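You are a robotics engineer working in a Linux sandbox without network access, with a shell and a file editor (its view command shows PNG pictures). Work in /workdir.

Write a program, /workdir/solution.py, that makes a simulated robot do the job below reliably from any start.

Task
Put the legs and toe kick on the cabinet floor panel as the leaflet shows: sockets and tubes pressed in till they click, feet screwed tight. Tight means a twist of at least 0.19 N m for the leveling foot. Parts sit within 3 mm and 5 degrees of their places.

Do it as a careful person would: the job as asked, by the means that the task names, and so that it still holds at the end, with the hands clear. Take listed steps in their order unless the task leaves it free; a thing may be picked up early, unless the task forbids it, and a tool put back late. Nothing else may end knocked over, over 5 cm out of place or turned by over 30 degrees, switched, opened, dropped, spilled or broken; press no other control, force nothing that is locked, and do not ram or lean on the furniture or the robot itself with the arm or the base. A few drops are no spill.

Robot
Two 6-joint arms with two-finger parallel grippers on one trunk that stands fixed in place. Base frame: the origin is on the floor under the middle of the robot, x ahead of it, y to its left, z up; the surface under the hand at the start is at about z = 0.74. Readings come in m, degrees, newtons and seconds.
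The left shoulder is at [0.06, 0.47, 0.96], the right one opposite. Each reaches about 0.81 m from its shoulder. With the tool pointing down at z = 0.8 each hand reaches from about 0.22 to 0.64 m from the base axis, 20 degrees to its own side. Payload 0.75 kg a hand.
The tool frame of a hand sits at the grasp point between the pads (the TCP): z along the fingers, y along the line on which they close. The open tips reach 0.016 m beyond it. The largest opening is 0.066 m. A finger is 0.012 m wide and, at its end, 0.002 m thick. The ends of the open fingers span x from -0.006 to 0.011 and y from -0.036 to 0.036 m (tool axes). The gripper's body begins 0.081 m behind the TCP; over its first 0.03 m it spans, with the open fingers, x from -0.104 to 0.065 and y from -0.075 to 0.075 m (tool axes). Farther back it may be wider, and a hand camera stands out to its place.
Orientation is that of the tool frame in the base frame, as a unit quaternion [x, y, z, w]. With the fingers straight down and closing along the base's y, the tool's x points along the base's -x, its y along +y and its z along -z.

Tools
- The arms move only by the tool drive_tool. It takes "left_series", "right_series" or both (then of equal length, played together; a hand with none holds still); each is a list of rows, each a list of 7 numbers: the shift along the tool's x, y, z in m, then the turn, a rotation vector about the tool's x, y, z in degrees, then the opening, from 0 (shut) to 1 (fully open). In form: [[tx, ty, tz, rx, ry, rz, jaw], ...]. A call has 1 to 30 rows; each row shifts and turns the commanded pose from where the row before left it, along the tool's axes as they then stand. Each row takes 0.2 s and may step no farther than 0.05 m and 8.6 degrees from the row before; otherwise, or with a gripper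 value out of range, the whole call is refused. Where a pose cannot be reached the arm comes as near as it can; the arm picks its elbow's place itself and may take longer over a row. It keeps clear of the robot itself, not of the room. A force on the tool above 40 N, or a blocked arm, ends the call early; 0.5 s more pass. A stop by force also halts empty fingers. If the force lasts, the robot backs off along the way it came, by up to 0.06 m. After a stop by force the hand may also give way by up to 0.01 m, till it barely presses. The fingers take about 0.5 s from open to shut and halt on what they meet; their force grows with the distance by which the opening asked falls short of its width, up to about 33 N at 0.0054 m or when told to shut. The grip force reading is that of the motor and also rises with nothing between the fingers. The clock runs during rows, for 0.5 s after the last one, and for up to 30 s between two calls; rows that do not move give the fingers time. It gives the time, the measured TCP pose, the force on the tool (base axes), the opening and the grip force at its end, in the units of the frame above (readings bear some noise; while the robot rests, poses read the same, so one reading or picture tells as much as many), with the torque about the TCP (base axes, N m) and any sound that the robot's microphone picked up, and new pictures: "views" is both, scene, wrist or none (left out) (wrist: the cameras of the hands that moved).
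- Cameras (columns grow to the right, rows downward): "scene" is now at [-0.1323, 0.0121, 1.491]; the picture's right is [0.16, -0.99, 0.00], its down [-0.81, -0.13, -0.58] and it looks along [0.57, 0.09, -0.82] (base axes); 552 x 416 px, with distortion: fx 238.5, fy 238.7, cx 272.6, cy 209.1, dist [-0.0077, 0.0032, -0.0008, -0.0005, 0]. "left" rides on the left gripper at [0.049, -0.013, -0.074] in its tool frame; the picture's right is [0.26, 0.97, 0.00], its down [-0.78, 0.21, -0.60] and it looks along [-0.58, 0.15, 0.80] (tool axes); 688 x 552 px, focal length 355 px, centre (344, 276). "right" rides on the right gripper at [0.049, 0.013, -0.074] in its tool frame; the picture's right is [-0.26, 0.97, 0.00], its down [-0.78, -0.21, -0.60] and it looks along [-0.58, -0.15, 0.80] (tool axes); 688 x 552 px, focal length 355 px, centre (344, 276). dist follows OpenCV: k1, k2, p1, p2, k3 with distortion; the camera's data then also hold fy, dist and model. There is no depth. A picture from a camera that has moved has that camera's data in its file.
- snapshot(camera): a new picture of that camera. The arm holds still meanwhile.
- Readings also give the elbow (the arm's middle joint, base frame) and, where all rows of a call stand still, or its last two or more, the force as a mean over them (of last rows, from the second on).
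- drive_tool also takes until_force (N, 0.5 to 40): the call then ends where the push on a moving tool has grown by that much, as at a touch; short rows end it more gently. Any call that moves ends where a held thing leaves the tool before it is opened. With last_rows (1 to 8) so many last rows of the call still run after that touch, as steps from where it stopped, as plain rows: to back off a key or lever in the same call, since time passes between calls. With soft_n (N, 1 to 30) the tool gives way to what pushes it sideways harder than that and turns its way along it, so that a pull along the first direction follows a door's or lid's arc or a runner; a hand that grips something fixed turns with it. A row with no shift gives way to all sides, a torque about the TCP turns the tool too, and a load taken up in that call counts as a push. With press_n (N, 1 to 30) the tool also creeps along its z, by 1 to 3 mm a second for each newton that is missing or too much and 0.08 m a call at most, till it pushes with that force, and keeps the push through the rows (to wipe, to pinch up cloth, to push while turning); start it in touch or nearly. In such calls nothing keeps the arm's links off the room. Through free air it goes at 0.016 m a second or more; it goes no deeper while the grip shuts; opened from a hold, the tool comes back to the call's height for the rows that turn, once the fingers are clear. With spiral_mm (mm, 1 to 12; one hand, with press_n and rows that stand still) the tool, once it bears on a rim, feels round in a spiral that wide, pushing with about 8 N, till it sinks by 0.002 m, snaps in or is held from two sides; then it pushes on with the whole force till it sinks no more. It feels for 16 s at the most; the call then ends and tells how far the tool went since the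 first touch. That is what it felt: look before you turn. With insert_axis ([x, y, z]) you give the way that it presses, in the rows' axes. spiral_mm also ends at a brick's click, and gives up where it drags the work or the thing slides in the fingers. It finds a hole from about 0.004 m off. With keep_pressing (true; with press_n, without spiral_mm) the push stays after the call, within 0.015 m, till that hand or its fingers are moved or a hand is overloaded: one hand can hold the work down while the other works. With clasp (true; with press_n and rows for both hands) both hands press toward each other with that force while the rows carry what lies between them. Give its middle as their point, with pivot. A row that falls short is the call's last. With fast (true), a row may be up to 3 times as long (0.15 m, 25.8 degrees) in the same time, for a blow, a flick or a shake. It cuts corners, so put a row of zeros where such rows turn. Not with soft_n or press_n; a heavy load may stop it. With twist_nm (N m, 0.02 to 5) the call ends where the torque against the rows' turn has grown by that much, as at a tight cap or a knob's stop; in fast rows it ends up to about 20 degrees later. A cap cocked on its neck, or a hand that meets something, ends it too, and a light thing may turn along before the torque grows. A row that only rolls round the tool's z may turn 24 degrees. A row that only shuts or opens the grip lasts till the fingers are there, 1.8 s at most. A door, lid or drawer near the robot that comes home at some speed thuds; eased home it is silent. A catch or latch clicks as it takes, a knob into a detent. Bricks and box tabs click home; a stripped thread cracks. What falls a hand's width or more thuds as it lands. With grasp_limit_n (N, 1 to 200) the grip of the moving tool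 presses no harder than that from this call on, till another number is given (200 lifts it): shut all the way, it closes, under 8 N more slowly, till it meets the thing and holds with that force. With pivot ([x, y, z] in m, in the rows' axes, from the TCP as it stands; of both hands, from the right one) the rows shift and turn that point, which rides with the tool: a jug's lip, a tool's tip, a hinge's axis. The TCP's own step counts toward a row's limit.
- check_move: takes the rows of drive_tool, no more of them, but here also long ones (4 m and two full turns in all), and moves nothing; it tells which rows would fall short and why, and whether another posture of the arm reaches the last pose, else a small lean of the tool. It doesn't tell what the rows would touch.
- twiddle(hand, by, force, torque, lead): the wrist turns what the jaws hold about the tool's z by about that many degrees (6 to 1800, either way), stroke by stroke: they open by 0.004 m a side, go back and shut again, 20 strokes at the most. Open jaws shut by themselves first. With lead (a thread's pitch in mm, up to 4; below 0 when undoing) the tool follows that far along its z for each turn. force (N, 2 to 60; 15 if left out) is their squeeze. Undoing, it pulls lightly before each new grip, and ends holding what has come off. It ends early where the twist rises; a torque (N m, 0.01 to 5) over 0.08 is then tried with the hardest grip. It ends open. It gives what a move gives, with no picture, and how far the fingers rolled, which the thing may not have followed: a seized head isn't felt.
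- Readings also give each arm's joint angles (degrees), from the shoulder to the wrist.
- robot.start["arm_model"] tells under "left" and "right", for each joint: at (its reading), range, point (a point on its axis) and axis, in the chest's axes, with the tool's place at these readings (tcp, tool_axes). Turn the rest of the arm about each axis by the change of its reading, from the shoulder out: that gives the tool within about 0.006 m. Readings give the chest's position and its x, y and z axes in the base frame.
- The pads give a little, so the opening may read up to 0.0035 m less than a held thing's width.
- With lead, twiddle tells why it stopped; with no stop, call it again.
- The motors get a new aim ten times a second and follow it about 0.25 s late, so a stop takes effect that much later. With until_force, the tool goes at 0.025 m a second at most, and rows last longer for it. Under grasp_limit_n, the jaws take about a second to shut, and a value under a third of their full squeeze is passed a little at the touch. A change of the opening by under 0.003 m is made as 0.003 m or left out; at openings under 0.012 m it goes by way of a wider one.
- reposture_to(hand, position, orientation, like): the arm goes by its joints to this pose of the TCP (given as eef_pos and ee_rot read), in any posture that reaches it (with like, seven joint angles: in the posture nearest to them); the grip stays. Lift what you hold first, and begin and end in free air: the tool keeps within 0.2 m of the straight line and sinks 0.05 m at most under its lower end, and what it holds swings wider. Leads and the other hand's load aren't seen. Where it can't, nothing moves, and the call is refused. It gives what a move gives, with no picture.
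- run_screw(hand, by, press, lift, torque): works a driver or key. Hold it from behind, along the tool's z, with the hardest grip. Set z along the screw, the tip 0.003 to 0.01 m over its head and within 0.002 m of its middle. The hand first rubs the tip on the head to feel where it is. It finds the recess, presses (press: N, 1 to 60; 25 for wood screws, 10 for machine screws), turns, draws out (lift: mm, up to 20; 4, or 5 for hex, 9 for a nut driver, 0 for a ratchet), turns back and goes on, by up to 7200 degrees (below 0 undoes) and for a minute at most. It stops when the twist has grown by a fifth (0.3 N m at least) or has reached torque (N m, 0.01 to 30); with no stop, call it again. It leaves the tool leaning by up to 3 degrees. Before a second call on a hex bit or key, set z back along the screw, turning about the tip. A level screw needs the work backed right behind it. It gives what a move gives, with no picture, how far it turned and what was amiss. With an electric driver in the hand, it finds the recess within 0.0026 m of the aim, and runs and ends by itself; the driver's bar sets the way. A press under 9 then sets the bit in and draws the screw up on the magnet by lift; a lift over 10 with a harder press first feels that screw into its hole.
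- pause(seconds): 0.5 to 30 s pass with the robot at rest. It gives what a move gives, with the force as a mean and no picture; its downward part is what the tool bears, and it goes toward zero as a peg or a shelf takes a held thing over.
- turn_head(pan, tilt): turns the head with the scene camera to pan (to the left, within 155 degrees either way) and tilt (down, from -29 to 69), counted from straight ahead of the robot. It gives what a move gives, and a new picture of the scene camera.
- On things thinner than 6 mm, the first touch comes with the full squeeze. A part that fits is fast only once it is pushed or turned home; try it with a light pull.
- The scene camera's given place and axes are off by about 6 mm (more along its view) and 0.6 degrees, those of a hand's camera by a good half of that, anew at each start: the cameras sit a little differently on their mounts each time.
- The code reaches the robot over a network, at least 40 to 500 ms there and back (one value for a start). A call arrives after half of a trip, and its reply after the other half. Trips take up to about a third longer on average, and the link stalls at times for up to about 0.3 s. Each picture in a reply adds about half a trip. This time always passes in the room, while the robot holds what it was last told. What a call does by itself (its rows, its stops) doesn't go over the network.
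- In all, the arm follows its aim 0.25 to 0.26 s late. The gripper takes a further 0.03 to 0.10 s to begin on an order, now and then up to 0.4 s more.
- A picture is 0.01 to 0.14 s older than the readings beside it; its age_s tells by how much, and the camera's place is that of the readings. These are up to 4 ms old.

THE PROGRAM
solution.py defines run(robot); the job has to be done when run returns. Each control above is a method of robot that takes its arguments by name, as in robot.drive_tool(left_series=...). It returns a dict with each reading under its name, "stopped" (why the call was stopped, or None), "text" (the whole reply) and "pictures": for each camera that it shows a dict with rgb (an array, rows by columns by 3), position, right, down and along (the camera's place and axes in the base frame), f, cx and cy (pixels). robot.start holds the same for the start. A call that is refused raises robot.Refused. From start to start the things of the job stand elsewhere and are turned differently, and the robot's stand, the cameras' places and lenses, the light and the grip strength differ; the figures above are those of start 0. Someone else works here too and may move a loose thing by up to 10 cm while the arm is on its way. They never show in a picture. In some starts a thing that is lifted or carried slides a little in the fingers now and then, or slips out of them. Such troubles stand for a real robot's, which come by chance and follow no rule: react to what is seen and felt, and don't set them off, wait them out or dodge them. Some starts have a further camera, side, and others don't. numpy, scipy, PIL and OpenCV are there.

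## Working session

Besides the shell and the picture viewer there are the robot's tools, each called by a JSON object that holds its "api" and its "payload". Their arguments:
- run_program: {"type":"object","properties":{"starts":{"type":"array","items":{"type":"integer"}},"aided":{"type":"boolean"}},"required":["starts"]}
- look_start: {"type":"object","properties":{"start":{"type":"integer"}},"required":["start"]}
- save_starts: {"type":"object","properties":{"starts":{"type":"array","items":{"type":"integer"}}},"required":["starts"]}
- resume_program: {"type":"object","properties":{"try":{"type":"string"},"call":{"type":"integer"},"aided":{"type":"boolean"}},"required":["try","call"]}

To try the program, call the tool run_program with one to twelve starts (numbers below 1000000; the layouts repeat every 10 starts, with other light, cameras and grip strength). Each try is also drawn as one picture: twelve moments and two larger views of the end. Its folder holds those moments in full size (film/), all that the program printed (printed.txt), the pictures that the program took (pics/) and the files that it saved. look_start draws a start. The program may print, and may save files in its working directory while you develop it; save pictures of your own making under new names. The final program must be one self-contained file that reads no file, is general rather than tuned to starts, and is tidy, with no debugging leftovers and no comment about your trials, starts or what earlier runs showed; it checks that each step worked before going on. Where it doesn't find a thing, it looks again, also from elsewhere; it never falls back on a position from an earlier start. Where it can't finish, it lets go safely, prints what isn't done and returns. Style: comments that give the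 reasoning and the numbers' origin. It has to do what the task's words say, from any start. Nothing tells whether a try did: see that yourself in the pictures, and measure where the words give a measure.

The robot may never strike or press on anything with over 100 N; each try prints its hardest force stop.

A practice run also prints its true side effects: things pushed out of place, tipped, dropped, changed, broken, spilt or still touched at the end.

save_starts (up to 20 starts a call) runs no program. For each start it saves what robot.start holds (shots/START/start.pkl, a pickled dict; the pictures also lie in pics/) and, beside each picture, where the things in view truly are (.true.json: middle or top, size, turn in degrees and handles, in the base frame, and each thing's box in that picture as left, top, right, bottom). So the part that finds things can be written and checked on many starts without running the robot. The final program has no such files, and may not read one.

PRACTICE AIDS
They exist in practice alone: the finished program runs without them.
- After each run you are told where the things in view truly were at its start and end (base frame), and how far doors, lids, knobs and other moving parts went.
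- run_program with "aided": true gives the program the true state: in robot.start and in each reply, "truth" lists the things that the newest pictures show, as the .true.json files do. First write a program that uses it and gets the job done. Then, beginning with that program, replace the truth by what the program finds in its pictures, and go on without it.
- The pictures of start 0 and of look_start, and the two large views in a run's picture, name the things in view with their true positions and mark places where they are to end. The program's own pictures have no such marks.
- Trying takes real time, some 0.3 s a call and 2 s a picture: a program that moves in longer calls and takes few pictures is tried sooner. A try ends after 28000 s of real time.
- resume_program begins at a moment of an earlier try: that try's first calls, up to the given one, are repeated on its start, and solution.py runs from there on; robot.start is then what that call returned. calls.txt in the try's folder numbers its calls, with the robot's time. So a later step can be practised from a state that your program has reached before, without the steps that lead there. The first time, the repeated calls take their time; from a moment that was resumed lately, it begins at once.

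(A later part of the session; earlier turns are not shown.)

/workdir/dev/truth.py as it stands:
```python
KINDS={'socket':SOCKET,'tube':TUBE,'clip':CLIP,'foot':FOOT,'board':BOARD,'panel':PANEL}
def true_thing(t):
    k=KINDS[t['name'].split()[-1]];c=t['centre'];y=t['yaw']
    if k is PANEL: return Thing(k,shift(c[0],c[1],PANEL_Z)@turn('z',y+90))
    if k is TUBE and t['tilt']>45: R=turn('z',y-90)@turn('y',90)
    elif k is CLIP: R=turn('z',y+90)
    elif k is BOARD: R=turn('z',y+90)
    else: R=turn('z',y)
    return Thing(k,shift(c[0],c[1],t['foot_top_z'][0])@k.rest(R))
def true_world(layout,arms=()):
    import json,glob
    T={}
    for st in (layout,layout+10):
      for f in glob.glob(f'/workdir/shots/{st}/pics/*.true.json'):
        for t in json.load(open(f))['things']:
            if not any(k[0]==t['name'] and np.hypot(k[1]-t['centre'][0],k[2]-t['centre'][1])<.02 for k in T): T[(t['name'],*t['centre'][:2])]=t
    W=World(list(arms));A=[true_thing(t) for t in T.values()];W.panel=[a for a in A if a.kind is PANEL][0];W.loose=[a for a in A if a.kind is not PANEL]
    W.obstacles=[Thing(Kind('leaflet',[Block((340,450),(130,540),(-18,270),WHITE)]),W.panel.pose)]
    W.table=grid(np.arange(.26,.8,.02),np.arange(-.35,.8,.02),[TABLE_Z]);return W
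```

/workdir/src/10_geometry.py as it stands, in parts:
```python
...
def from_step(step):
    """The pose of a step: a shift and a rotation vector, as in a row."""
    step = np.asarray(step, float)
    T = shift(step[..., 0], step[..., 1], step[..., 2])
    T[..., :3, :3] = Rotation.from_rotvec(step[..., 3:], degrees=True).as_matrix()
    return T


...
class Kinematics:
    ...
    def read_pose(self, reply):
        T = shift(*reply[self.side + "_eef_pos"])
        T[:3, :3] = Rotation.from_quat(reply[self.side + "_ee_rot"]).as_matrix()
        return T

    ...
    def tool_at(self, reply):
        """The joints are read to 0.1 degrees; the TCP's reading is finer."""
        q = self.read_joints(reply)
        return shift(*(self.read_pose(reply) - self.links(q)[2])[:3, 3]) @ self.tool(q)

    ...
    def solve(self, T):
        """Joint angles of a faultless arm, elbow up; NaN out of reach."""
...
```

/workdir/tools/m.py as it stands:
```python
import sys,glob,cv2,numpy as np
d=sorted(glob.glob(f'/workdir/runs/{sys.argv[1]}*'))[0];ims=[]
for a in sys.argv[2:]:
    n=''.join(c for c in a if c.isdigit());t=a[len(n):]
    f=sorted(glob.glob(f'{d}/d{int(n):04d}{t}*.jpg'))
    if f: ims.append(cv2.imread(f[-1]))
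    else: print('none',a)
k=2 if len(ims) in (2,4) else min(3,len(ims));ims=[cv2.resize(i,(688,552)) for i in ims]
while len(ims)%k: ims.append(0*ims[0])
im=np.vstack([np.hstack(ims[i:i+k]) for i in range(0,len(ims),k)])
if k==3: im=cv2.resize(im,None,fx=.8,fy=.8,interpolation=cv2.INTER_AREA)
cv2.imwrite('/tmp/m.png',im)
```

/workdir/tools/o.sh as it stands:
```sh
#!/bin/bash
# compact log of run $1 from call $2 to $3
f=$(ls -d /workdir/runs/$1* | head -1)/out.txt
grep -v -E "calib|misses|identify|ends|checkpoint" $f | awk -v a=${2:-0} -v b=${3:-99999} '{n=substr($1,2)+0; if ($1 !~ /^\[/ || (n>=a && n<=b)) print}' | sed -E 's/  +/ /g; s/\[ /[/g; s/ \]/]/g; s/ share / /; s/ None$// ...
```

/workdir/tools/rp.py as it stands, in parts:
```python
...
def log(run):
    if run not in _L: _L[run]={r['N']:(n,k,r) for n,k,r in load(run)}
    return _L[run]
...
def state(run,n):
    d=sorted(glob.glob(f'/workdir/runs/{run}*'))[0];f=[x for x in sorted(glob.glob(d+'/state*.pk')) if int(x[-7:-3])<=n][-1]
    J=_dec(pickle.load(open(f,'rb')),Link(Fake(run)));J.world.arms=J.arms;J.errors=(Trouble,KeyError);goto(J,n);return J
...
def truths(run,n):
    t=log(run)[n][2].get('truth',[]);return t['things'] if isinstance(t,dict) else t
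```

```bash
cd /workdir; tools/o.sh 022_start13 303 345 | cut -c1-190; python3 tools/m.py 022_start13 315held 317held 317seat 320held
```

```text
[303 549s] seat 0.85 n 413 [0.2 -0.2 -0.3 0.1 0. 0.1]
[303 549s] part clip 0.81 n 121 [-0.5 0.4 -1.2 -0.1 -0.1 -0.7]
[303 549s] off [-0.4 0.4 1.3 0.2 0. -0.7]
[303 549s] DONE the clip at the front left
[305 553s] true ('panel', [0.404, 0.229, 0.749], -91, 0) ('clip', [0.331, 0.366, 0.803], -92, 0) ('clip', [0.327, 0.096, 0.803], -89, 0) ('board', [0.636, 0.148, 0.789], 
[305 553s] seat 0.92 n 464 [-0.4 -0.1 -0.1 0.1 0. -0.]
[305 553s] part clip 0.85 n 122 [0.1 -0. -1. 0.1 0.1 0.2]
[305 553s] clip miss -0.5 2.2
[307 556s] true ('panel', [0.404, 0.229, 0.749], -91, 0) ('clip', [0.331, 0.366, 0.803], -92, 0) ('clip', [0.327, 0.096, 0.803], -89, 0) ('board', [0.636, 0.148, 0.789], 
[307 556s] seat 0.93 n 447 [0.6 -0. -0.4 0.1 0. 0.]
[307 556s] part clip 0.78 n 113 [0.6 0. -0.4 -0.1 0.4 0.1]
[307 556s] clip miss 0.7 -0.6
[307 556s] == the board left 4.2 True -20 tilts 10.0 10.0
[309 560s] true ('panel', [0.404, 0.229, 0.749], -91, 0) ('clip', [0.331, 0.366, 0.803], -92, 0) ('clip', [0.327, 0.096, 0.803], -89, 0) ('board', [0.636, 0.148, 0.789], 
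[309 560s] take board 0.91 n 276 [1.2 2.4 1.5 0.1 0.3 -0.1]
[312 565s] at grasp [0.3 -0.9 1.5 -0. 0.2 -0.3] [12.7 -7.6 -1.7]
[313 566s] gripped 0.0156 [4.8 -2.2 -0.3]
[315 568s] true ('panel', [0.404, 0.229, 0.749], -91, 0) ('clip', [0.331, 0.366, 0.803], -92, 0) ('clip', [0.327, 0.096, 0.803], -89, 0) ('board', [0.64, 0.146, 0.802], -
[316 568s] true ('panel', [0.404, 0.229, 0.749], -91, 0) ('clip', [0.331, 0.366, 0.803], -92, 0) ('clip', [0.327, 0.096, 0.803], -89, 0) ('board', [0.64, 0.146, 0.802], -
[316 568s] head 0.94 n 238 [-0.5 -0.4 0.1 0. 0. -0.]
[316 568s] held board 1.00 n 35 [-0.3 -2.9 -2.6 -0.1 0.1 -0.] [0.0009 0.0018 0.0025 1.344 0.4824 0.4788]
[318 571s] true ('panel', [0.404, 0.229, 0.749], -91, 0) ('clip', [0.331, 0.366, 0.803], -92, 0) ('clip', [0.327, 0.096, 0.803], -89, 0) ('board', [0.29, 0.234, 0.918], -
[319 571s] true ('panel', [0.404, 0.229, 0.749], -91, 0) ('clip', [0.331, 0.366, 0.803], -92, 0) ('clip', [0.327, 0.096, 0.803], -89, 0) ('board', [0.29, 0.234, 0.918], -
[319 571s] head 0.95 n 143 [-0.6 -0.5 0. 0. 0. -0.1]
[319 571s] held board 0.98 n 71 [0.6 -1.1 3.8 0.1 -0. -0.2] [0.0009 0.0009 0.0015 0.6621 0.4274 0.3932]
[319 571s] seat 1.00 n 132 [-0.8 -0.1 -0.4 0. 0. -0.]
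[321 575s] true ('panel', [0.404, 0.229, 0.749], -91, 0) ('clip', [0.331, 0.366, 0.803], -92, 0) ('clip', [0.327, 0.096, 0.803], -89, 0) ('board', [0.29, 0.231, 0.847], -
[322 575s] true ('panel', [0.404, 0.229, 0.749], -91, 0) ('board', [0.29, 0.231, 0.847], -92, 0)
[322 575s] head 0.97 n 99 [0.3 -0.3 0. 0. 0. -0.]
[322 575s] held board 0.95 n 66 [-0.2 1.7 -2.2 -0.3 0.2 -0.1] [0.0009 0.0011 0.0018 0.8635 0.4336 0.4362]
[322 575s] seat 0.97 n 100 [0.1 0.4 -0.4 0. 0. -0.1]
[324 578s] over [0.5 0.3 6.1 0. 0. 0.]
[326 581s] wiggle [-3.5 3.3 -6.7 0.4 0.2 0.1] [0.2 0.7 -1.5]
[327 582s] sunk [-3. 5.8 13.9 0.9 0.2 0.2] [2.7 -1.5 -1.3]
[328 584s] sunk [-2.4 7.7 11.2 1.2 -0. 0.1] [4. -2.8 0.6]
[329 585s] sunk [-1.8 8.5 9.2 1.3 -0.2 0.] [4.3 -2.4 -0.1]
[333 588s] true ('panel', [0.403, 0.229, 0.749], -91, 0) ('board', [0.29, 0.231, 0.847], -90, 0)
[334 588s] true ('panel', [0.403, 0.229, 0.749], -91, 0) ('board', [0.29, 0.231, 0.847], -90, 0)
[334 588s] head 0.95 n 99 [-0.2 -0.5 0. 0. 0. -0.]
[334 588s] held board 0.97 n 65 [0.2 0.4 0.8 -0.9 0. -0.1] [0.0009 0.0012 0.0017 0.7825 0.4272 0.4038]
[334 588s] seat 0.99 n 100 [-0.5 -0.2 -0.8 0. 0. 0.]
[337 593s] over [-0.1 -0.5 4.3 0. 0. 0.]
[339 596s] wiggle [-2.9 -1.1 0.7 0. 0.4 -0.3] [0.4 -1.6 6.8]
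[340 599s] wiggle [-3.3 -1. 0.5 0.1 0.3 -0.3] [0.4 -1.1 8.3]
[341 603s] wiggle [-3.5 -1.2 0.2 0.1 0.3 -0.4] [0.8 -2.8 7.]
[345 606s] true ('panel', [0.403, 0.229, 0.749], -91, 0) ('board', [0.291, 0.23, 0.847], -91, 1)
 File "solution.py", line 2151, in work
 if self.advance(seat):
 ~~~~~~~~~~~~^^^^^^
 File "solution.py", line 2122, in advance
 self.install(carry, seat)
 ~~~~~~~~~~~~^^^^^^^^^^^^^
 File "solution.py", line 1851, in install
 self.hang(arm, seat)
 ~~~~~~~~~^^^^^^^^^^^
 File "solution.py", line 2056, in hang
 raise Trouble("the board's pockets do not take the tongues")
<run_path>.Trouble: the board's pockets do not take the tongues

During handling of the above exception, another exception occurred:

Traceback (most recent call last):
 File "solution.py", line 2289, in run
 try: _run(_Logged(robot))
 ~~~~^^^^^^^^^^^^^^^^
 File "solution.py", line 2175, in run
 job.work()
 ~~~~~~~~^^
 File "solution.py", line 2158, in work
 trace("TROUBLE", trouble)
 ~~~~~^^^^^^^^^^^^^^^^^^^^
 File "solution.py", line 2220, in trace
 if _TR[0]>=MAX_TROUBLE: raise RuntimeError('too many troubles')
 ^^^^^^^^^^^^^^^^^^^^^^^^^^^^^^^^^^^^^^^
RuntimeError: too many troubles

none 315held
none 317held
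none 317seat
none 320heldTraceback (most recent call last):
  File "/workdir/tools/m.py", line 9, in <module>
    while len(ims)%k: ims.append(0*ims[0])
          ~~~~~~~~^~
ZeroDivisionError: integer modulo by zero
```

View /tmp/m.png

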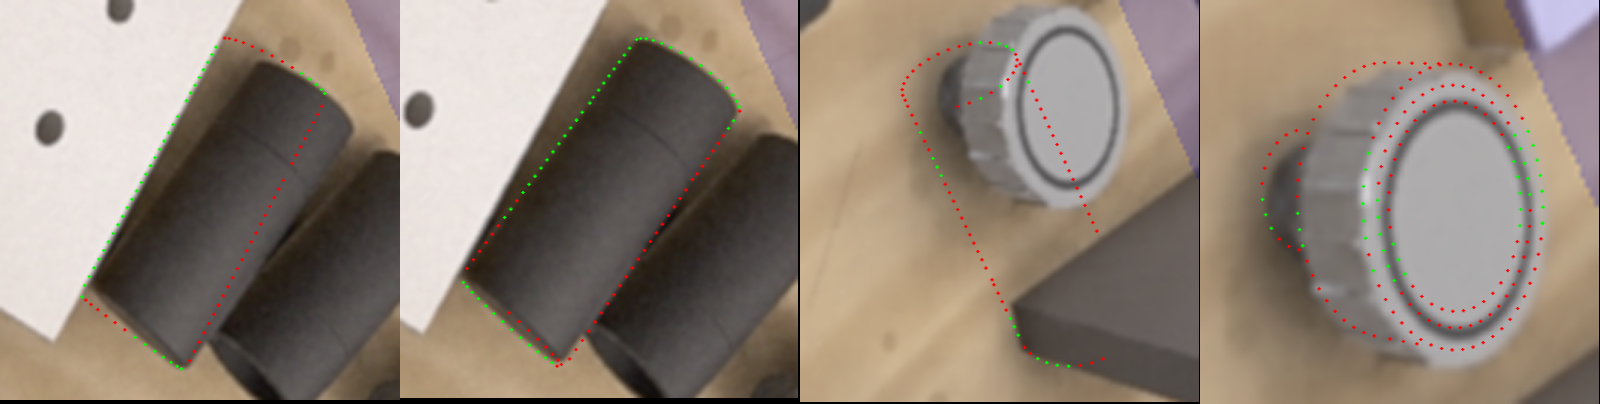

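```bash
cd /workdir; tools/o.sh 022_start13 393 470 | grep -E "^\[" | grep -v -E "head|seat" | sed -E "s/\('panel[^)]*\)//" | cut -c1-150; python3 tools/m.py 022_start13 316held 319held 322held 322seat
```

```text
[393 672s] TROUBLE the board's pockets do not take the tongues
[397 678s] true  ('board', [0.453, 0.696, 0.812], -29, 0)
[398 678s] true  ('clip', [0.332, 0.367, 0.803], -99, 0) ('clip', [0.327, 0.097, 0.803], -100, 0) ('board', [0.453, 0.696, 0.812], 
[398 678s] held board 0.88 n 50 [-0.1 -2.3 -2. 0. 0. -0.] [0.001 0.0021 0.0012 0.5856 0.4695 0.4882]
[400 682s] down [0.8 -2.6 0.2 -0.4 -0.3 -0.2] [1.7 0.2 2.4]
[405 690s] true  ('clip', [0.332, 0.367, 0.803], -99, 0) ('clip', [0.327, 0.097, 0.803], -100, 0) ('board', [0.457, 0.699, 0.789], 
[405 690s] panel [(14, 0.44), (230, 0.93)]
[405 690s] board [(44, 1.0), (39, 0.87)]
[407 697s] true  ('clip', [0.332, 0.367, 0.803], -99, 0) ('clip', [0.327, 0.097, 0.803], -100, 0) ('board', [0.457, 0.699, 0.789], 
[407 697s] part clip 0.72 n 87 [0.2 -1. 0.1 -0.1 0.1 -11.7]
[407 697s] clip miss 5.8 -9.5
[410 702s] nudged 0.0177 0.002065187307271482 [0.4 -0.3 0.7 -0.2 -0.1 0.5]
[413 705s] true  ('clip', [0.332, 0.367, 0.803], -99, 0) ('clip', [0.326, 0.095, 0.803], -85, 0) ('board', [0.457, 0.699, 0.789], -
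[413 705s] part clip 0.82 n 112 [-0.4 0.1 -0.2 -0.7 1.2 15.6]
[413 705s] clip miss -4.0 6.2
[416 711s] nudged 0.0187 0.002350263756776702 [-0.5 0.9 1.7 -0. 0.1 -0.]
[419 714s] true  ('clip', [0.332, 0.367, 0.803], -99, 0) ('clip', [0.326, 0.097, 0.803], -92, 0) ('board', [0.457, 0.699, 0.789], -
[419 714s] part clip 0.76 n 104 [0.3 0.5 0.4 0.2 0. -7.2]
[419 714s] clip miss 1.1 -1.1
[421 717s] true  ('clip', [0.332, 0.367, 0.803], -99, 0) ('clip', [0.326, 0.097, 0.803], -92, 0) ('board', [0.457, 0.699, 0.789], -
[421 717s] part clip 0.76 n 100 [1.2 -0. 0.2 -0. 0.4 -7.2]
[421 717s] clip miss 5.2 -7.8
[424 722s] nudged 0.0187 0.002327626887541401 [0.3 0.1 -0.5 0.1 0.3 -0.5]
[427 725s] true  ('clip', [0.332, 0.365, 0.803], -91, 0) ('clip', [0.326, 0.097, 0.803], -92, 0) ('board', [0.457, 0.699, 0.789], -
[427 725s] part clip 0.79 n 117 [0. -0.8 -0.4 -0. 0.2 7.9]
[427 725s] clip miss -0.6 0.1
[427 725s] == the board left 0.2 True 0 tilts 0.0 0.0
[429 729s] true  ('clip', [0.332, 0.365, 0.803], -91, 0) ('clip', [0.326, 0.097, 0.803], -92, 0) ('board', [0.457, 0.699, 0.789], -
[429 729s] take board 0.78 n 219 [6.9 -2.6 -0. 0.6 -0.3 0.5]
[431 733s] at grasp [0.7 -0.4 1.2 -0. 0.1 0.1] [0.8 0. 1.6]
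[432 734s] gripped 0.0156 [-0.6 -0.6 3.5]
[434 735s] true  ('clip', [0.332, 0.365, 0.803], -91, 0) ('clip', [0.326, 0.097, 0.803], -92, 0) ('board', [0.454, 0.697, 0.807], -
[435 735s] true  ('clip', [0.332, 0.365, 0.803], -91, 0) ('clip', [0.326, 0.097, 0.803], -92, 0) ('board', [0.454, 0.698, 0.807], -
[435 735s] held board 0.83 n 40 [0. 6.1 0.4 0.3 0.1 0.] [0.001 0.0023 0.0014 0.7466 0.4854 0.4904]
[437 740s] true  ('clip', [0.332, 0.365, 0.803], -91, 0) ('clip', [0.326, 0.097, 0.803], -92, 0) ('board', [0.289, 0.235, 0.92], -9
[438 740s] true  ('clip', [0.332, 0.365, 0.803], -91, 0) ('clip', [0.326, 0.097, 0.803], -92, 0) ('board', [0.289, 0.236, 0.92], -9
[438 740s] held board 0.96 n 68 [0.3 1.4 3.4 -0.5 0.1 -0.] [0.0009 0.0009 0.0015 0.6298 0.4242 0.3576]
[440 744s] true  ('clip', [0.332, 0.365, 0.803], -91, 0) ('clip', [0.326, 0.097, 0.803], -92, 0) ('board', [0.289, 0.232, 0.845], -
[441 744s] true  ('clip', [0.326, 0.097, 0.803], -92, 0) ('board', [0.289, 0.232, 0.845], -91, 1)
[441 744s] held board 0.97 n 66 [-0.1 2.2 -1.6 -0.3 0.2 -0.1] [0.0009 0.001 0.0017 0.7756 0.4302 0.4097]
[444 748s] over [0.5 -0.2 4.2 0. 0. 0.]
[446 751s] wiggle [-1.7 3. -6.4 0.6 0.3 0.1] [0.2 0. -2.3]
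[447 752s] sunk [-3. 5.8 13.2 1.1 0.8 0.1] [2. -0.8 -1.]
[448 754s] sunk [-2.9 7. 10. 1.5 0.9 0.1] [2.5 -1.2 -1.1]
[449 755s] sunk [-2.8 7.5 7.6 1.6 0.9 0.] [1.8 -1.6 -0.3]
[453 759s] true  ('clip', [0.324, 0.097, 0.803], -99, 0) ('board', [0.289, 0.23, 0.847], -91, 0)
[454 759s] true  ('clip', [0.324, 0.097, 0.803], -99, 0) ('board', [0.289, 0.23, 0.847], -91, 0)
[454 759s] held board 0.97 n 63 [0.1 -0.4 0.2 -0.7 0.1 -0.1] [0.0009 0.0012 0.0017 0.7429 0.4219 0.3921]
[458 764s] over [-0.2 -0.4 3.1 0. 0. 0.]
[460 767s] wiggle [-2.3 1.6 -5.7 0.3 0.6 -0.] [-1.2 1.3 -1.2]
[461 769s] sunk [-2.4 2.4 16. 0.6 0.8 -0.] [1.8 -0.9 7.4]
[462 770s] sunk [-2.4 2.5 15.9 0.6 0.8 -0.1] [-1.4 0.5 10.]
[463 771s] sunk [-2.5 2.4 15.8 0.6 0.8 -0.1] [-1.8 1.2 9.6]
[467 775s] true  ('clip', [0.326, 0.097, 0.803], -96, 0) ('board', [0.29, 0.229, 0.847], -91, 5)
[468 775s] true  ('clip', [0.326, 0.097, 0.803], -96, 0) ('board', [0.289, 0.229, 0.847], -91, 5)
[468 775s] held board 0.97 n 63 [0.1 -1.3 -0.5 -4.6 -0. -0.1] [0.0009 0.0012 0.0017 0.6971 0.4239 0.379]
[470 778s] over [0. -0.4 6.7 0. 0. 0.]
```

View /tmp/m.png

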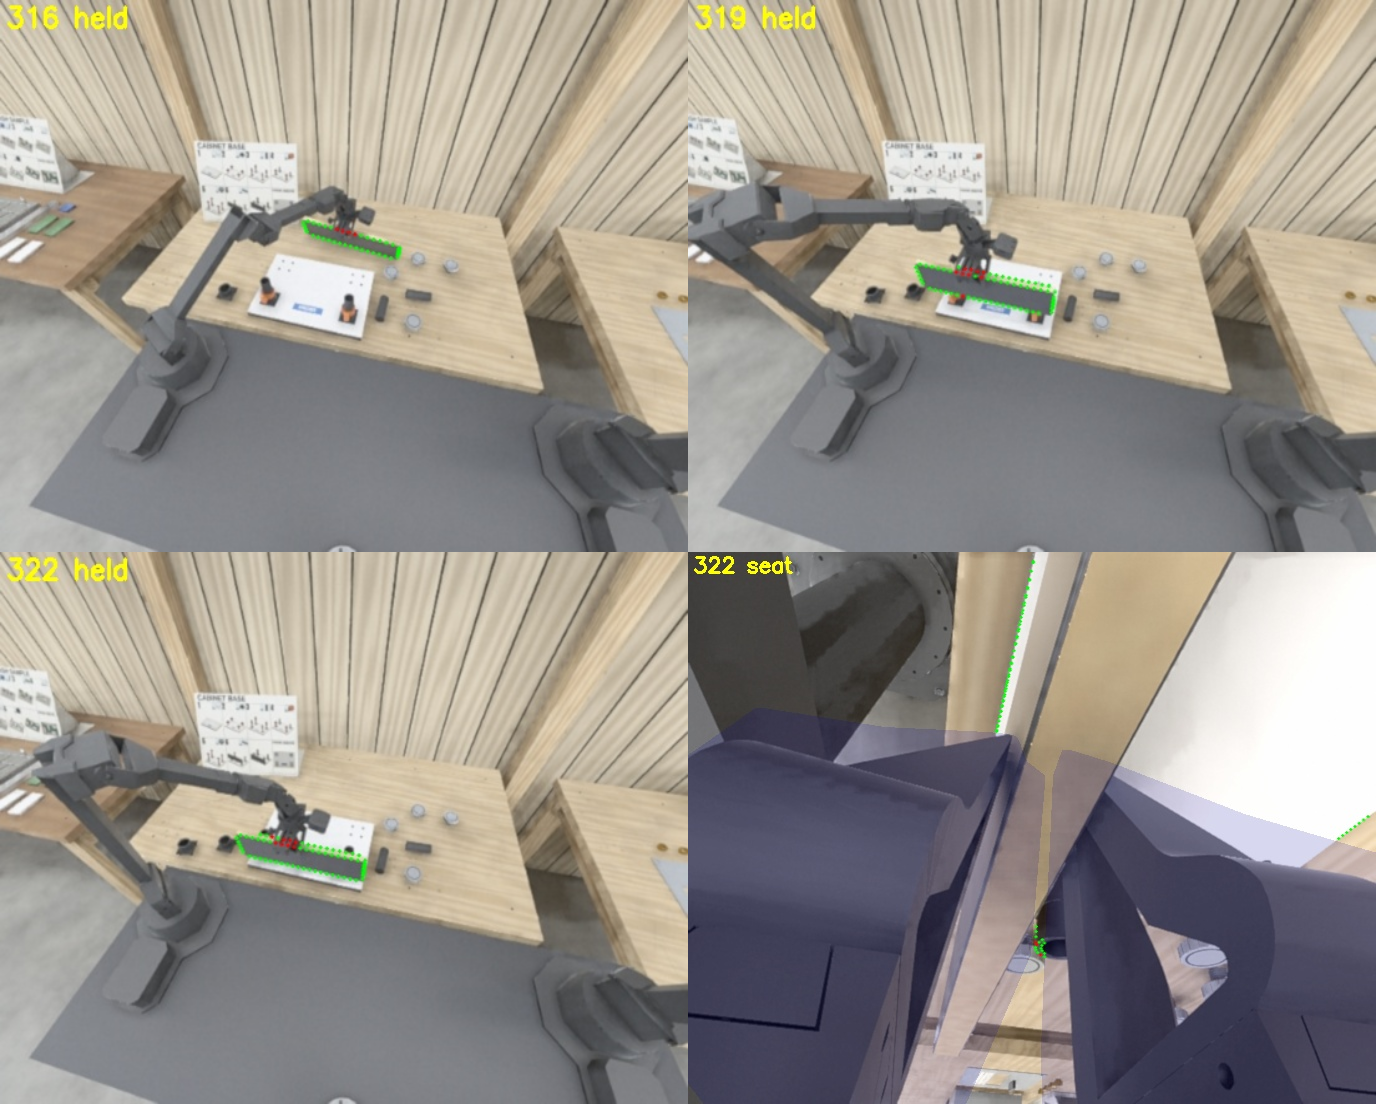

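```bash
cd /workdir; tools/o.sh 022_start16 208 250 | grep -E "^\[" | grep -v -E "head|seat" | sed -E "s/\('panel[^)]*\)//; s/\('clip[^)]*\)//g" | cut -c1-150; python3 - <<'EOF'
exec(open('tools/rp.py').read())
L=log('022_start16')
for n in (219,220,221):
    nm,k,r=L[n];print(n,nm,len(k.get('left_series',[])),r.get('left_joint angles'),r.get('left_eef_pos'),r.get('left_ft_force'),r.get('heard'))
L=log('022_start10')
for n in (14,15,26,27):
    nm,k,r=L[n];print(n,nm,[(a,len(b)) for a,b in k.items() if 'series' in a],r['left_joint angles'],r['left_eef_pos'],r['right_joint angles'],r['right_eef_pos'])
EOF
grep calib runs/022_start10/out.txt | cut -c1-200 | head -8;  python3 tools/m.py 022_start16 212take 219held 222held 247held
```

```text
[208 477s] true    ('board', [0.651, 0.099, 0.789], 1
[208 477s] part clip 0.81 n 116 [0.2 0.4 0.3 -0.1 0.3 -1.2]
[208 477s] clip miss 0.2 0.4
[210 481s] true    ('board', [0.651, 0.099, 0.789], 1
[210 481s] part clip 0.88 n 127 [0.1 0.1 -0.3 0.2 0.3 -0.1]
[210 481s] clip miss 0.2 -1.5
[210 481s] == the board left 8.3 True 30 tilts 20.0 20.0
[213 491s] true    ('board', [0.651, 0.099, 0.789], 1
[213 491s] take board 0.84 n 299 [0.8 -3.1 2. -0.1 0.2 0.3]
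[216 497s] at grasp [-0. 0.4 0.6 -0.3 0.2 -0.3] [-8.9 6.2 2.1]
[217 499s] gripped 0.0158 [-9.5 5.6 0.8]
[219 501s] true    ('board', [0.662, 0.1, 0.793], 103
[220 501s] true    ('board', [0.662, 0.1, 0.793], 103
[220 501s] held board 0.91 n 25 [0.2 3.8 -0.9 -1.1 -0. -0.1] [0.0009 0.0031 0.0035 2.3473 0.4788 0.4727]
[221 504s] TROUBLE stopped in row 3 (left hand): the force on the tool passed its limit at 40 N (the readings are from after the stop); the commanded 
[224 512s] true    ('board', [0.458, 0.612, 0.81], 75
[225 512s] true    ('board', [0.458, 0.612, 0.81], 75
[225 512s] held board 0.91 n 43 [0.2 -0.9 -1.4 4.7 -0.1 0.] [0.0009 0.003 0.0023 1.1359 0.451 0.391]
[227 515s] true    ('board', [0.458, 0.609, 0.812], 7
[228 515s] true    ('board', [0.457, 0.609, 0.812], 7
[228 515s] held board 0.91 n 43 [0. -0.7 -0.1 0.1 -0.1 -0.1] [0.0009 0.0028 0.0021 1.0643 0.4511 0.4138]
[231 522s] down [-1.6 0.4 3.6 -0. -0.1 0.5] [-4. -0.4 1.]
[236 532s] true    ('board', [0.459, 0.612, 0.789], 7
[236 532s] panel [(242, 0.93), (11, 0.44)]
[236 532s] board [(7, 0.5), (7, 0.49)]
[236 532s] board [(-13, 0.28), (-10, 0.3)]
[238 541s] true    ('board', [0.459, 0.612, 0.789], 7
[238 541s] part clip 0.77 n 112 [0.3 -0. -0.3 -0.2 0.3 0.4]
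[238 541s] clip miss -0.1 0.9
[240 544s] true    ('board', [0.459, 0.612, 0.789], 7
[240 544s] part clip 0.80 n 117 [0.5 0.1 -0.7 -0.1 0.4 0.5]
[240 544s] clip miss -0.1 -1.0
[240 544s] == the board left 0.2 True 0 tilts 0.0 0.0
[242 548s] true    ('board', [0.459, 0.612, 0.789], 7
[242 548s] take board 0.49 n 144 [2.8 -7.1 4.6 0.3 0.3 0.6]
[244 553s] at grasp [0.4 -0.4 -0.1 0.4 -0.2 0.2] [0.6 0.2 2.1]
[245 555s] gripped 0.0158 [-0.3 1.7 4.1]
[247 556s] true    ('board', [0.458, 0.611, 0.81], 75
[248 556s] true    ('board', [0.458, 0.611, 0.81], 75
[248 556s] held board 0.88 n 41 [0.2 -4.1 -0.9 0. -0.2 -0.1] [0.0009 0.0028 0.0021 1.045 0.4661 0.4198]
[248 556s] TROUBLE the left arm has no free way
[250 559s] true    ('board', [0.455, 0.613, 0.811], 7
219 snapshot 0 None None None None
220 snapshot 0 None None None None
221 drive_tool 30 [34.4, 64.4, 0.0, 34.0, -9.5, 55.6, 134.6] [0.6376, 0.1083, 0.815] [-11.3, 7.8, -2.0] None
[5 16s] calib left share 0.99 n 527 [ 8.2 -5.8 11.7 -0.9 -1.7 -2.6] [-36.  23.  87.  -2.  91.  -2.]
[7 21s] calib left share 0.97 n 505 [ 2.2  2.8  2.4  0.4  0.1 -0.2] [-46. -19. 149.   5.  20. -89.]
[9 27s] calib left share 1.00 n 517 [ 2.4  8.   6.5 -0.2  0.   0.3] [-19. -16. 146. -25.  23. 150.]
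[11 31s] calib left share 1.00 n 552 [-0.1 -0.1 -0.1 -0.2  0.3 -0.1] [-74.  -1. 138.  63.  52.  89.]
[14 41s] calib left share 1.00 n 528 [-0. -0.  0. -0. -0. -0.] [  4.   0. 138. -62.  56. -38.]
[20 58s] calib left share 1.00 n 545 [ 0.   0.1  0.1  0.  -0.  -0.1] [-37.  -2. 124.  -2.  55.  -3.]
[22 62s] calib left share 1.00 n 520 [ 5.8 -5.7  3.7 -0.1  0.3  0.1] [-24.  54.  47. -19. 121. -26.]
[24 66s] calib left share 0.99 n 575 [ 1.5 -1.6  1.4 -0.1  0.4  0.2] [ 30.   3. 145. -57.  73.  29.]
none 212take
none 219held
none 222held
none 247heldTraceback (most recent call last):
  File "<stdin>", line 7, in <module>
KeyError: 'left_joint angles'
Traceback (most recent call last):
  File "/workdir/tools/m.py", line 9, in <module>
    while len(ims)%k: ims.append(0*ims[0])
          ~~~~~~~~^~
ZeroDivisionError: integer modulo by zero
```

```bash
cd /workdir; tools/o.sh 022_start13 108 222 | grep -E "^\[" | cut -c1-120 | head -62
```

```text
[108 218s] seat 1.00 n 279 [0.1 -0.1 -0.4 -0. 0.1 0.1]
[108 218s] part socket 0.76 n 124 [-0.3 -0. 0.5 0.1 -0.4 -0.]
[108 218s] off [-0.2 0. 0.5 0.4 0. -0.]
[108 218s] DONE the socket at the front left
[108 218s] == the tube at the front right right 6.3 True 0.0 tilts 50.0 40.0
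[111 228s] take tube 0.77 n 138 [-0.4 0.1 -0.2 -0.1 -0.1 -0.2]
[113 232s] at grasp [0.7 -0.3 0.8 0.4 -0.3 0.2] [1.1 -0.3 2.3]
[114 234s] gripped 0.0304 [0.3 -1.8 1.8]
[116 235s] held tube 0.86 n 66 [-1.7 -0.6 -1.6 -0.3 3.2 0.3]
[119 243s] held tube 0.82 n 61 [0.2 0. 0.6 -0.1 0.1 -0.]
[119 243s] seat 1.00 n 157 [-0.2 -0. 0. -0. 0. -0.2]
[121 246s] over [-0.2 -0.1 5.4 0. 0. 0.]
[123 249s] wiggle [1.9 -0.6 -0.9 -0.1 -0.5 -0.5] [0.3 1.9 12.5]
[124 253s] wiggle [2.5 -0.6 -1.1 -0.2 -0.5 -0.2] [-2.9 -4.2 9.]
[125 257s] wiggle [3.1 -1. -1.1 -0.3 -0.4 0.1] [-2.4 -3.2 9.2]
[129 260s] held tube 0.81 n 63 [0.2 0. 0.1 0. -2.4 0.]
[129 260s] seat 0.99 n 153 [-0. 0.2 0.3 -0. -0. -0.1]
[133 266s] over [1.5 -0.4 3.9 0. 0. 0.]
[135 269s] wiggle [1.3 0.2 -1.1 0.1 -0.4 0.1] [0.1 1.7 9.5]
[136 273s] wiggle [2. 0.4 -1.7 -0.1 -0.5 0.] [-1. -1.3 7.9]
[137 274s] wiggle [2.6 0.3 -2. -0.2 -0.7 0.2] [1. 2.2 15.3]
[138 278s] wiggle [3.5 0.9 -2.3 -0.3 -0.7 0.3] [-2.8 -1.1 7.]
[139 280s] wiggle [3.7 0.7 -2.4 -0.4 -0.8 0.2] [1.3 2.5 15.6]
[143 284s] held tube 0.79 n 58 [-1.1 0.1 0.1 -0.2 -1. -0.]
[143 284s] seat 1.00 n 185 [-0.2 -0.2 -0.1 -0. 0. 0.1]
[146 289s] over [0.5 0.4 3.5 0. 0. 0.]
[148 291s] wiggle [-0.1 -0.7 -0.5 -0.2 0. 0.3] [1.1 0.5 10.8]
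[149 295s] wiggle [0.3 -0.4 -0.6 -0.3 -0.3 0.1] [1.5 3. 10.5]
[150 299s] wiggle [5.3 4.2 -1.9 -0.3 -0.5 0.4] [-0.3 3.9 7.]
[151 301s] wiggle [6.4 3.7 -3.2 -0.6 -0.6 0.3] [2.5 7.7 13.3]
[155 305s] held tube 0.76 n 58 [0. -0. 0.1 -0.1 -0.3 -0.]
[155 305s] seat 0.99 n 182 [-0.1 0. 0.2 0. 0. 0.]
[159 311s] over [-0.9 -0.3 1.4 0. 0. 0.]
[161 314s] wiggle [1.2 0.2 -0.6 -0.3 -0.2 0.1] [2.4 4. 8.6]
[162 318s] wiggle [0.6 -1.5 -1.3 -0.3 -0.2 -0.3] [3.9 4.7 9.6]
[163 322s] wiggle [3. -0.7 -1.5 -0.3 -0.5 -0.5] [2.9 3.2 8.5]
[167 325s] held tube 0.74 n 57 [-0.2 0.1 0.3 -0.1 0.1 0.]
[167 325s] seat 1.00 n 188 [0.2 -0.1 0.2 0. 0. -0.]
[171 331s] over [0.3 -0.3 2.8 0. 0. 0.]
[173 334s] wiggle [0.8 1.3 -1.1 0.1 -0.2 0.1] [1.2 0.9 9.9]
[174 338s] wiggle [1.6 1.4 -1.6 0. -0.5 0.] [1.8 1.1 9.3]
[175 339s] wiggle [1.6 1.5 -1.6 0.1 -0.5 0.] [-0.3 0.5 16.1]
[176 343s] wiggle [3.3 1.9 -1.9 0.2 -0.7 -0.1] [1.8 2.3 10.7]
[177 345s] wiggle [3.6 1.8 -1.9 0.3 -0.8 -0.2] [0.1 1.6 15.3]
[181 349s] held tube 0.73 n 57 [-0.2 0.1 0.6 -0.1 -0. -0.]
[181 349s] seat 0.99 n 186 [-0.1 -0.1 0. 0. 0. 0.]
[183 352s] over [-0. -0.6 5.1 0. 0. 0.]
[185 355s] wiggle [-0.6 -2.1 0.2 -0.3 -0. 0.2] [1.1 0.3 10.6]
[186 359s] wiggle [0.1 -2.1 0.1 -0.5 -0.2 0.2] [1.6 3.3 9.2]
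[187 363s] wiggle [1.8 -1.5 0.1 -0.5 -0.5 -0.1] [0.7 2.1 8.6]
[189 366s] TROUBLE the tube does not go in
[192 372s] held tube 0.93 n 120 [1.9 0.2 -0.5 0.9 -9. 9.2]
[194 374s] held tube 0.93 n 125 [-0. 0. 0. 0.1 0. 0.]
[196 377s] down [-1. -0.7 0.3 -0.1 -0.2 -0.1] [-5.7 -4.2 5.]
[200 385s] panel [(52, 0.56), (198, 0.98)]
[200 385s] board [(44, 0.88), (48, 1.0)]
[200 385s] == the tube at the front right right 1.5 True 0.0 tilts 20.0 20.0
[202 392s] take tube 0.96 n 195 [0. 1.4 -0.3 0.4 0.2 0.]
[204 396s] at grasp [-0.7 -1.1 -0.3 0.2 -0.1 0.3] [-2.8 -2.8 1.1]
[205 397s] gripped 0.0299 [-2.2 -1.5 1.1]
[207 398s] held tube 0.95 n 210 [-0. 0. 0.3 0.7 -0.5 0.1]
[209 401s] held tube 0.91 n 162 [-0.1 -0. -0. 0.1 0.5 -0.]
```

```bash
cd /workdir; python3 tools/m.py 022_start13 111take 116held 119held 129held 181held 192held; python3 - <<'EOF'
exec(open('tools/rp.py').read())
for n in (116,119,129,143,181,192):
    print(n,[(t['centre'],t['tilt'],t['yaw']) for t in truths('022_start13',n) if 'tube' in t['name'] and t['centre'][2]>.76])
EOF
```

```text
116 [([0.312, -0.284, 0.78], 90, 60.0)]
119 [([0.339, 0.092, 0.852], 4, -166.0)]
129 [([0.337, 0.093, 0.851], 6, -166.0)]
143 [([0.338, 0.093, 0.852], 7, -166.0)]
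181 [([0.337, 0.092, 0.853], 9, -166.0)]
192 [([0.305, -0.188, 0.815], 10, -44.0)]
```

View /tmp/m.png

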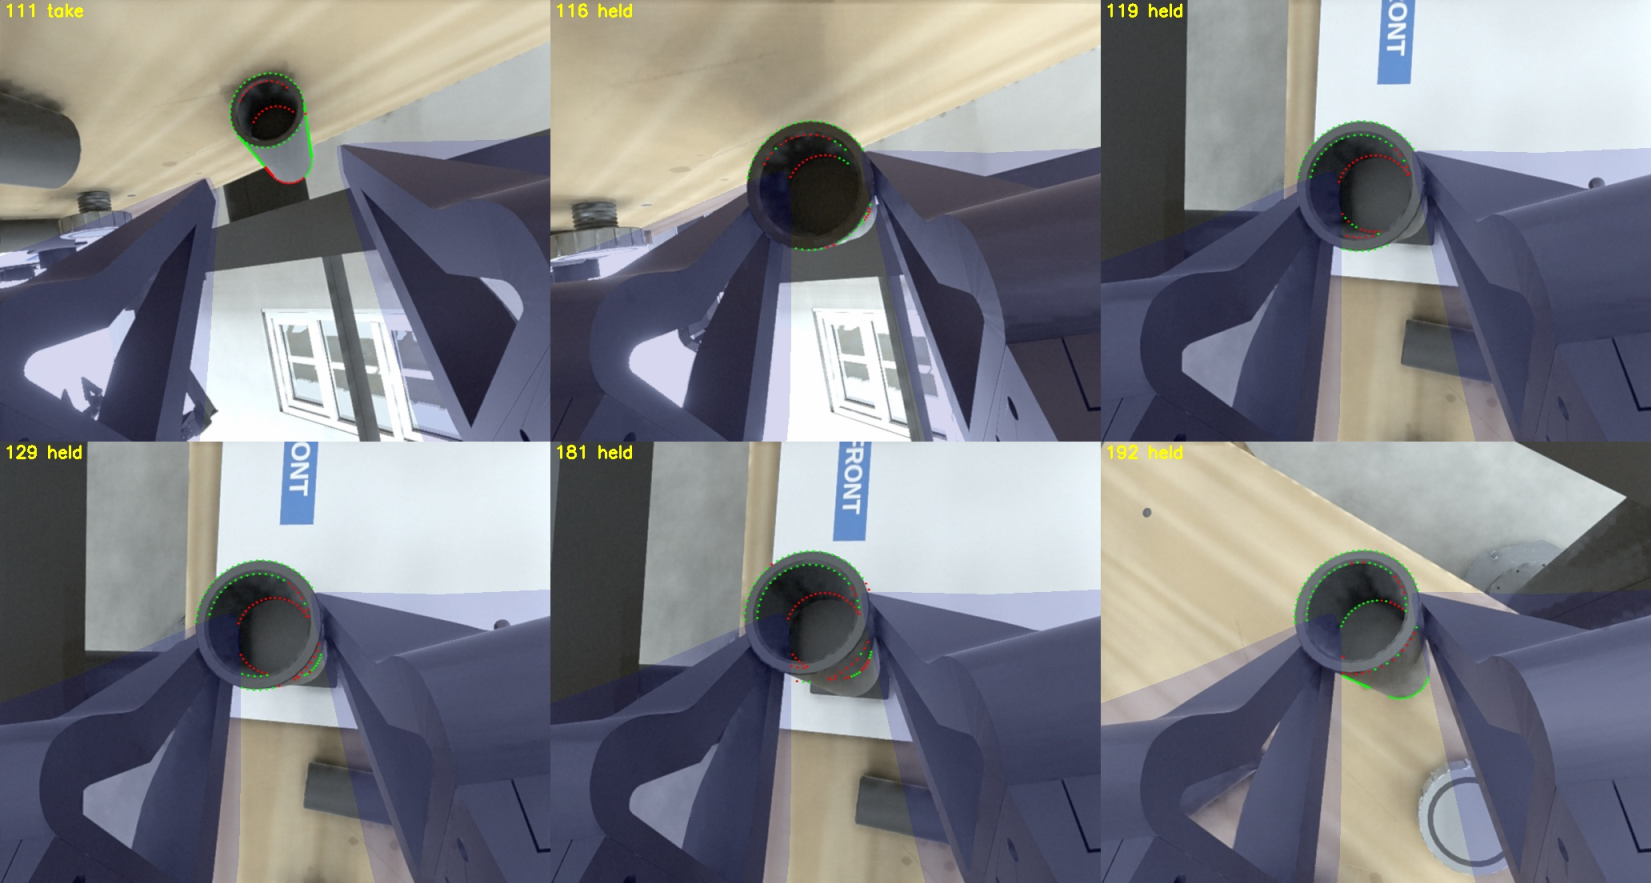

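```bash
cd /workdir; python3 - <<'EOF'
exec(open('tools/rp.py').read())
L=log('022_start16');J=state('022_start16',221);A=J.arms[0]
for n in (216,217,218,221,222):
    nm,k,r=L[n];print(n,nm,len(k.get('left_series',[])),r.get('left_joint angles'),r.get('left_eef_pos'),r.get('left_ft_force'),r.get('heard'),A.tool_at(r)[:3,3].round(3),r['time'])
T=A.read_pose(L[218][2])
for row in L[221][1]['left_series'][:10]:
    T=T@from_step(row[:6]);print(T[:3,3].round(3),A.solve(T).round())
print(L[221][2]['text'][:400])
print([t for t in truths('022_start16',219) if 'board' in t['name']])
L=log('022_start10')
for n in (14,15,25,26,27):
    nm,k,r=L[n];print(n,nm,[(a,len(b)) for a,b in k.items() if 'series' in a],r.get('left_joint angles'),r.get('left_eef_pos'),r.get('left_ee_rot'))
EOF
```

```text
216 drive_tool 3 [33.7, 65.5, 0.0, 34.2, -10.2, 47.6, 136.4] [0.6586, 0.1028, 0.8142] [-8.9, 6.2, 2.1] None [0.653 0.116 0.817] 497.1
217 drive_tool 2 [34.3, 66.1, 0.0, 33.4, -10.3, 48.2, 136.0] [0.6546, 0.0967, 0.8118] [-9.5, 5.6, 0.8] None [0.649 0.109 0.814] 499.1
218 drive_tool 3 [34.3, 66.2, 0.0, 31.0, -9.8, 52.2, 135.3] [0.6519, 0.0989, 0.8198] [1.7, -1.2, -6.7] None [0.646 0.111 0.822] 500.6
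221 drive_tool 30 [34.4, 64.4, 0.0, 34.0, -9.5, 55.6, 134.6] [0.6376, 0.1083, 0.815] [-11.3, 7.8, -2.0] None [0.632 0.121 0.817] 503.9
222 drive_tool 4 [34.4, 61.4, 0.0, 33.9, -9.2, 57.1, 134.6] [0.639, 0.1068, 0.8484] [4.5, -2.1, -7.2] None [0.633 0.119 0.85 ] 505.7
[0.647 0.102 0.852] [ -34.   62.   33.   10.   55. -135.]
[0.64  0.107 0.884] [ -34.   58.   35.    9.   58. -134.]
[0.631 0.113 0.916] [ -34.   54.   37.    9.   61. -134.]
[0.62  0.119 0.946] [ -34.   49.   39.    9.   64. -133.]
[0.608 0.116 0.95 ] [ -35.   48.   39.    9.   66. -126.]
[0.595 0.113 0.953] [ -36.   48.   39.    9.   69. -120.]
[0.583 0.111 0.957] [ -37.   47.   40.    9.   71. -113.]
[0.57  0.109 0.961] [ -38.   46.   40.    9.   74. -106.]
[0.558 0.108 0.965] [-39.  45.  41.   9.  76. -99.]
[0.545 0.106 0.97 ] [-40.  44.  41.  10.  79. -92.]
time: 503.9
left_eef_pos: [0.6376, 0.1083, 0.815]
left_ee_rot: [0.726, -0.646, 0.216, -0.099]
left_ft_force: [-11.3, 7.8, -2.0]
left_wrist_torque: [0.15, 0.05, 0.04]
left_finger_gap: 0.0158
left_grasp_force: 33.1
left_joint angles: [34.4, 64.4, 0.0, 34.0, -9.5, 55.6, 134.6]
left_elbow: [0.305, 0.303, 1.036]
right_eef_pos: [0.2065, -0.6804, 1.1112]
right_ee_rot: [0.461, 0.884, -0.035, 0.077]
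right_
[{'name': 'toe kick board', 'centre': [0.662, 0.1, 0.793], 'size': [0.38, 0.025, 0.098], 'yaw': 103.0, 'tilt': 28, 'foot_top_z': [0.742, 0.844]}]
14 snapshot [] None None None
15 drive_tool [('left_series', 30)] [56.0, -15.3, 0.0, 149.8, 29.0, 73.5, 36.5] [0.0473, 0.3226, 0.8955] [0.033, 0.947, 0.021, -0.318]
25 drive_tool [('left_series', 29)] [45.5, 39.9, 0.0, 67.4, -15.0, 95.3, -132.6] [0.4118, 0.1855, 0.8846] [0.972, 0.003, -0.04, -0.23]
26 snapshot [] None None None
27 drive_tool [('left_series', 25)] [129.7, -20.3, 0.0, 143.9, -22.8, 99.1, -8.6] [0.071, 0.3636, 0.962] [0.868, 0.287, 0.405, -0.007]
```

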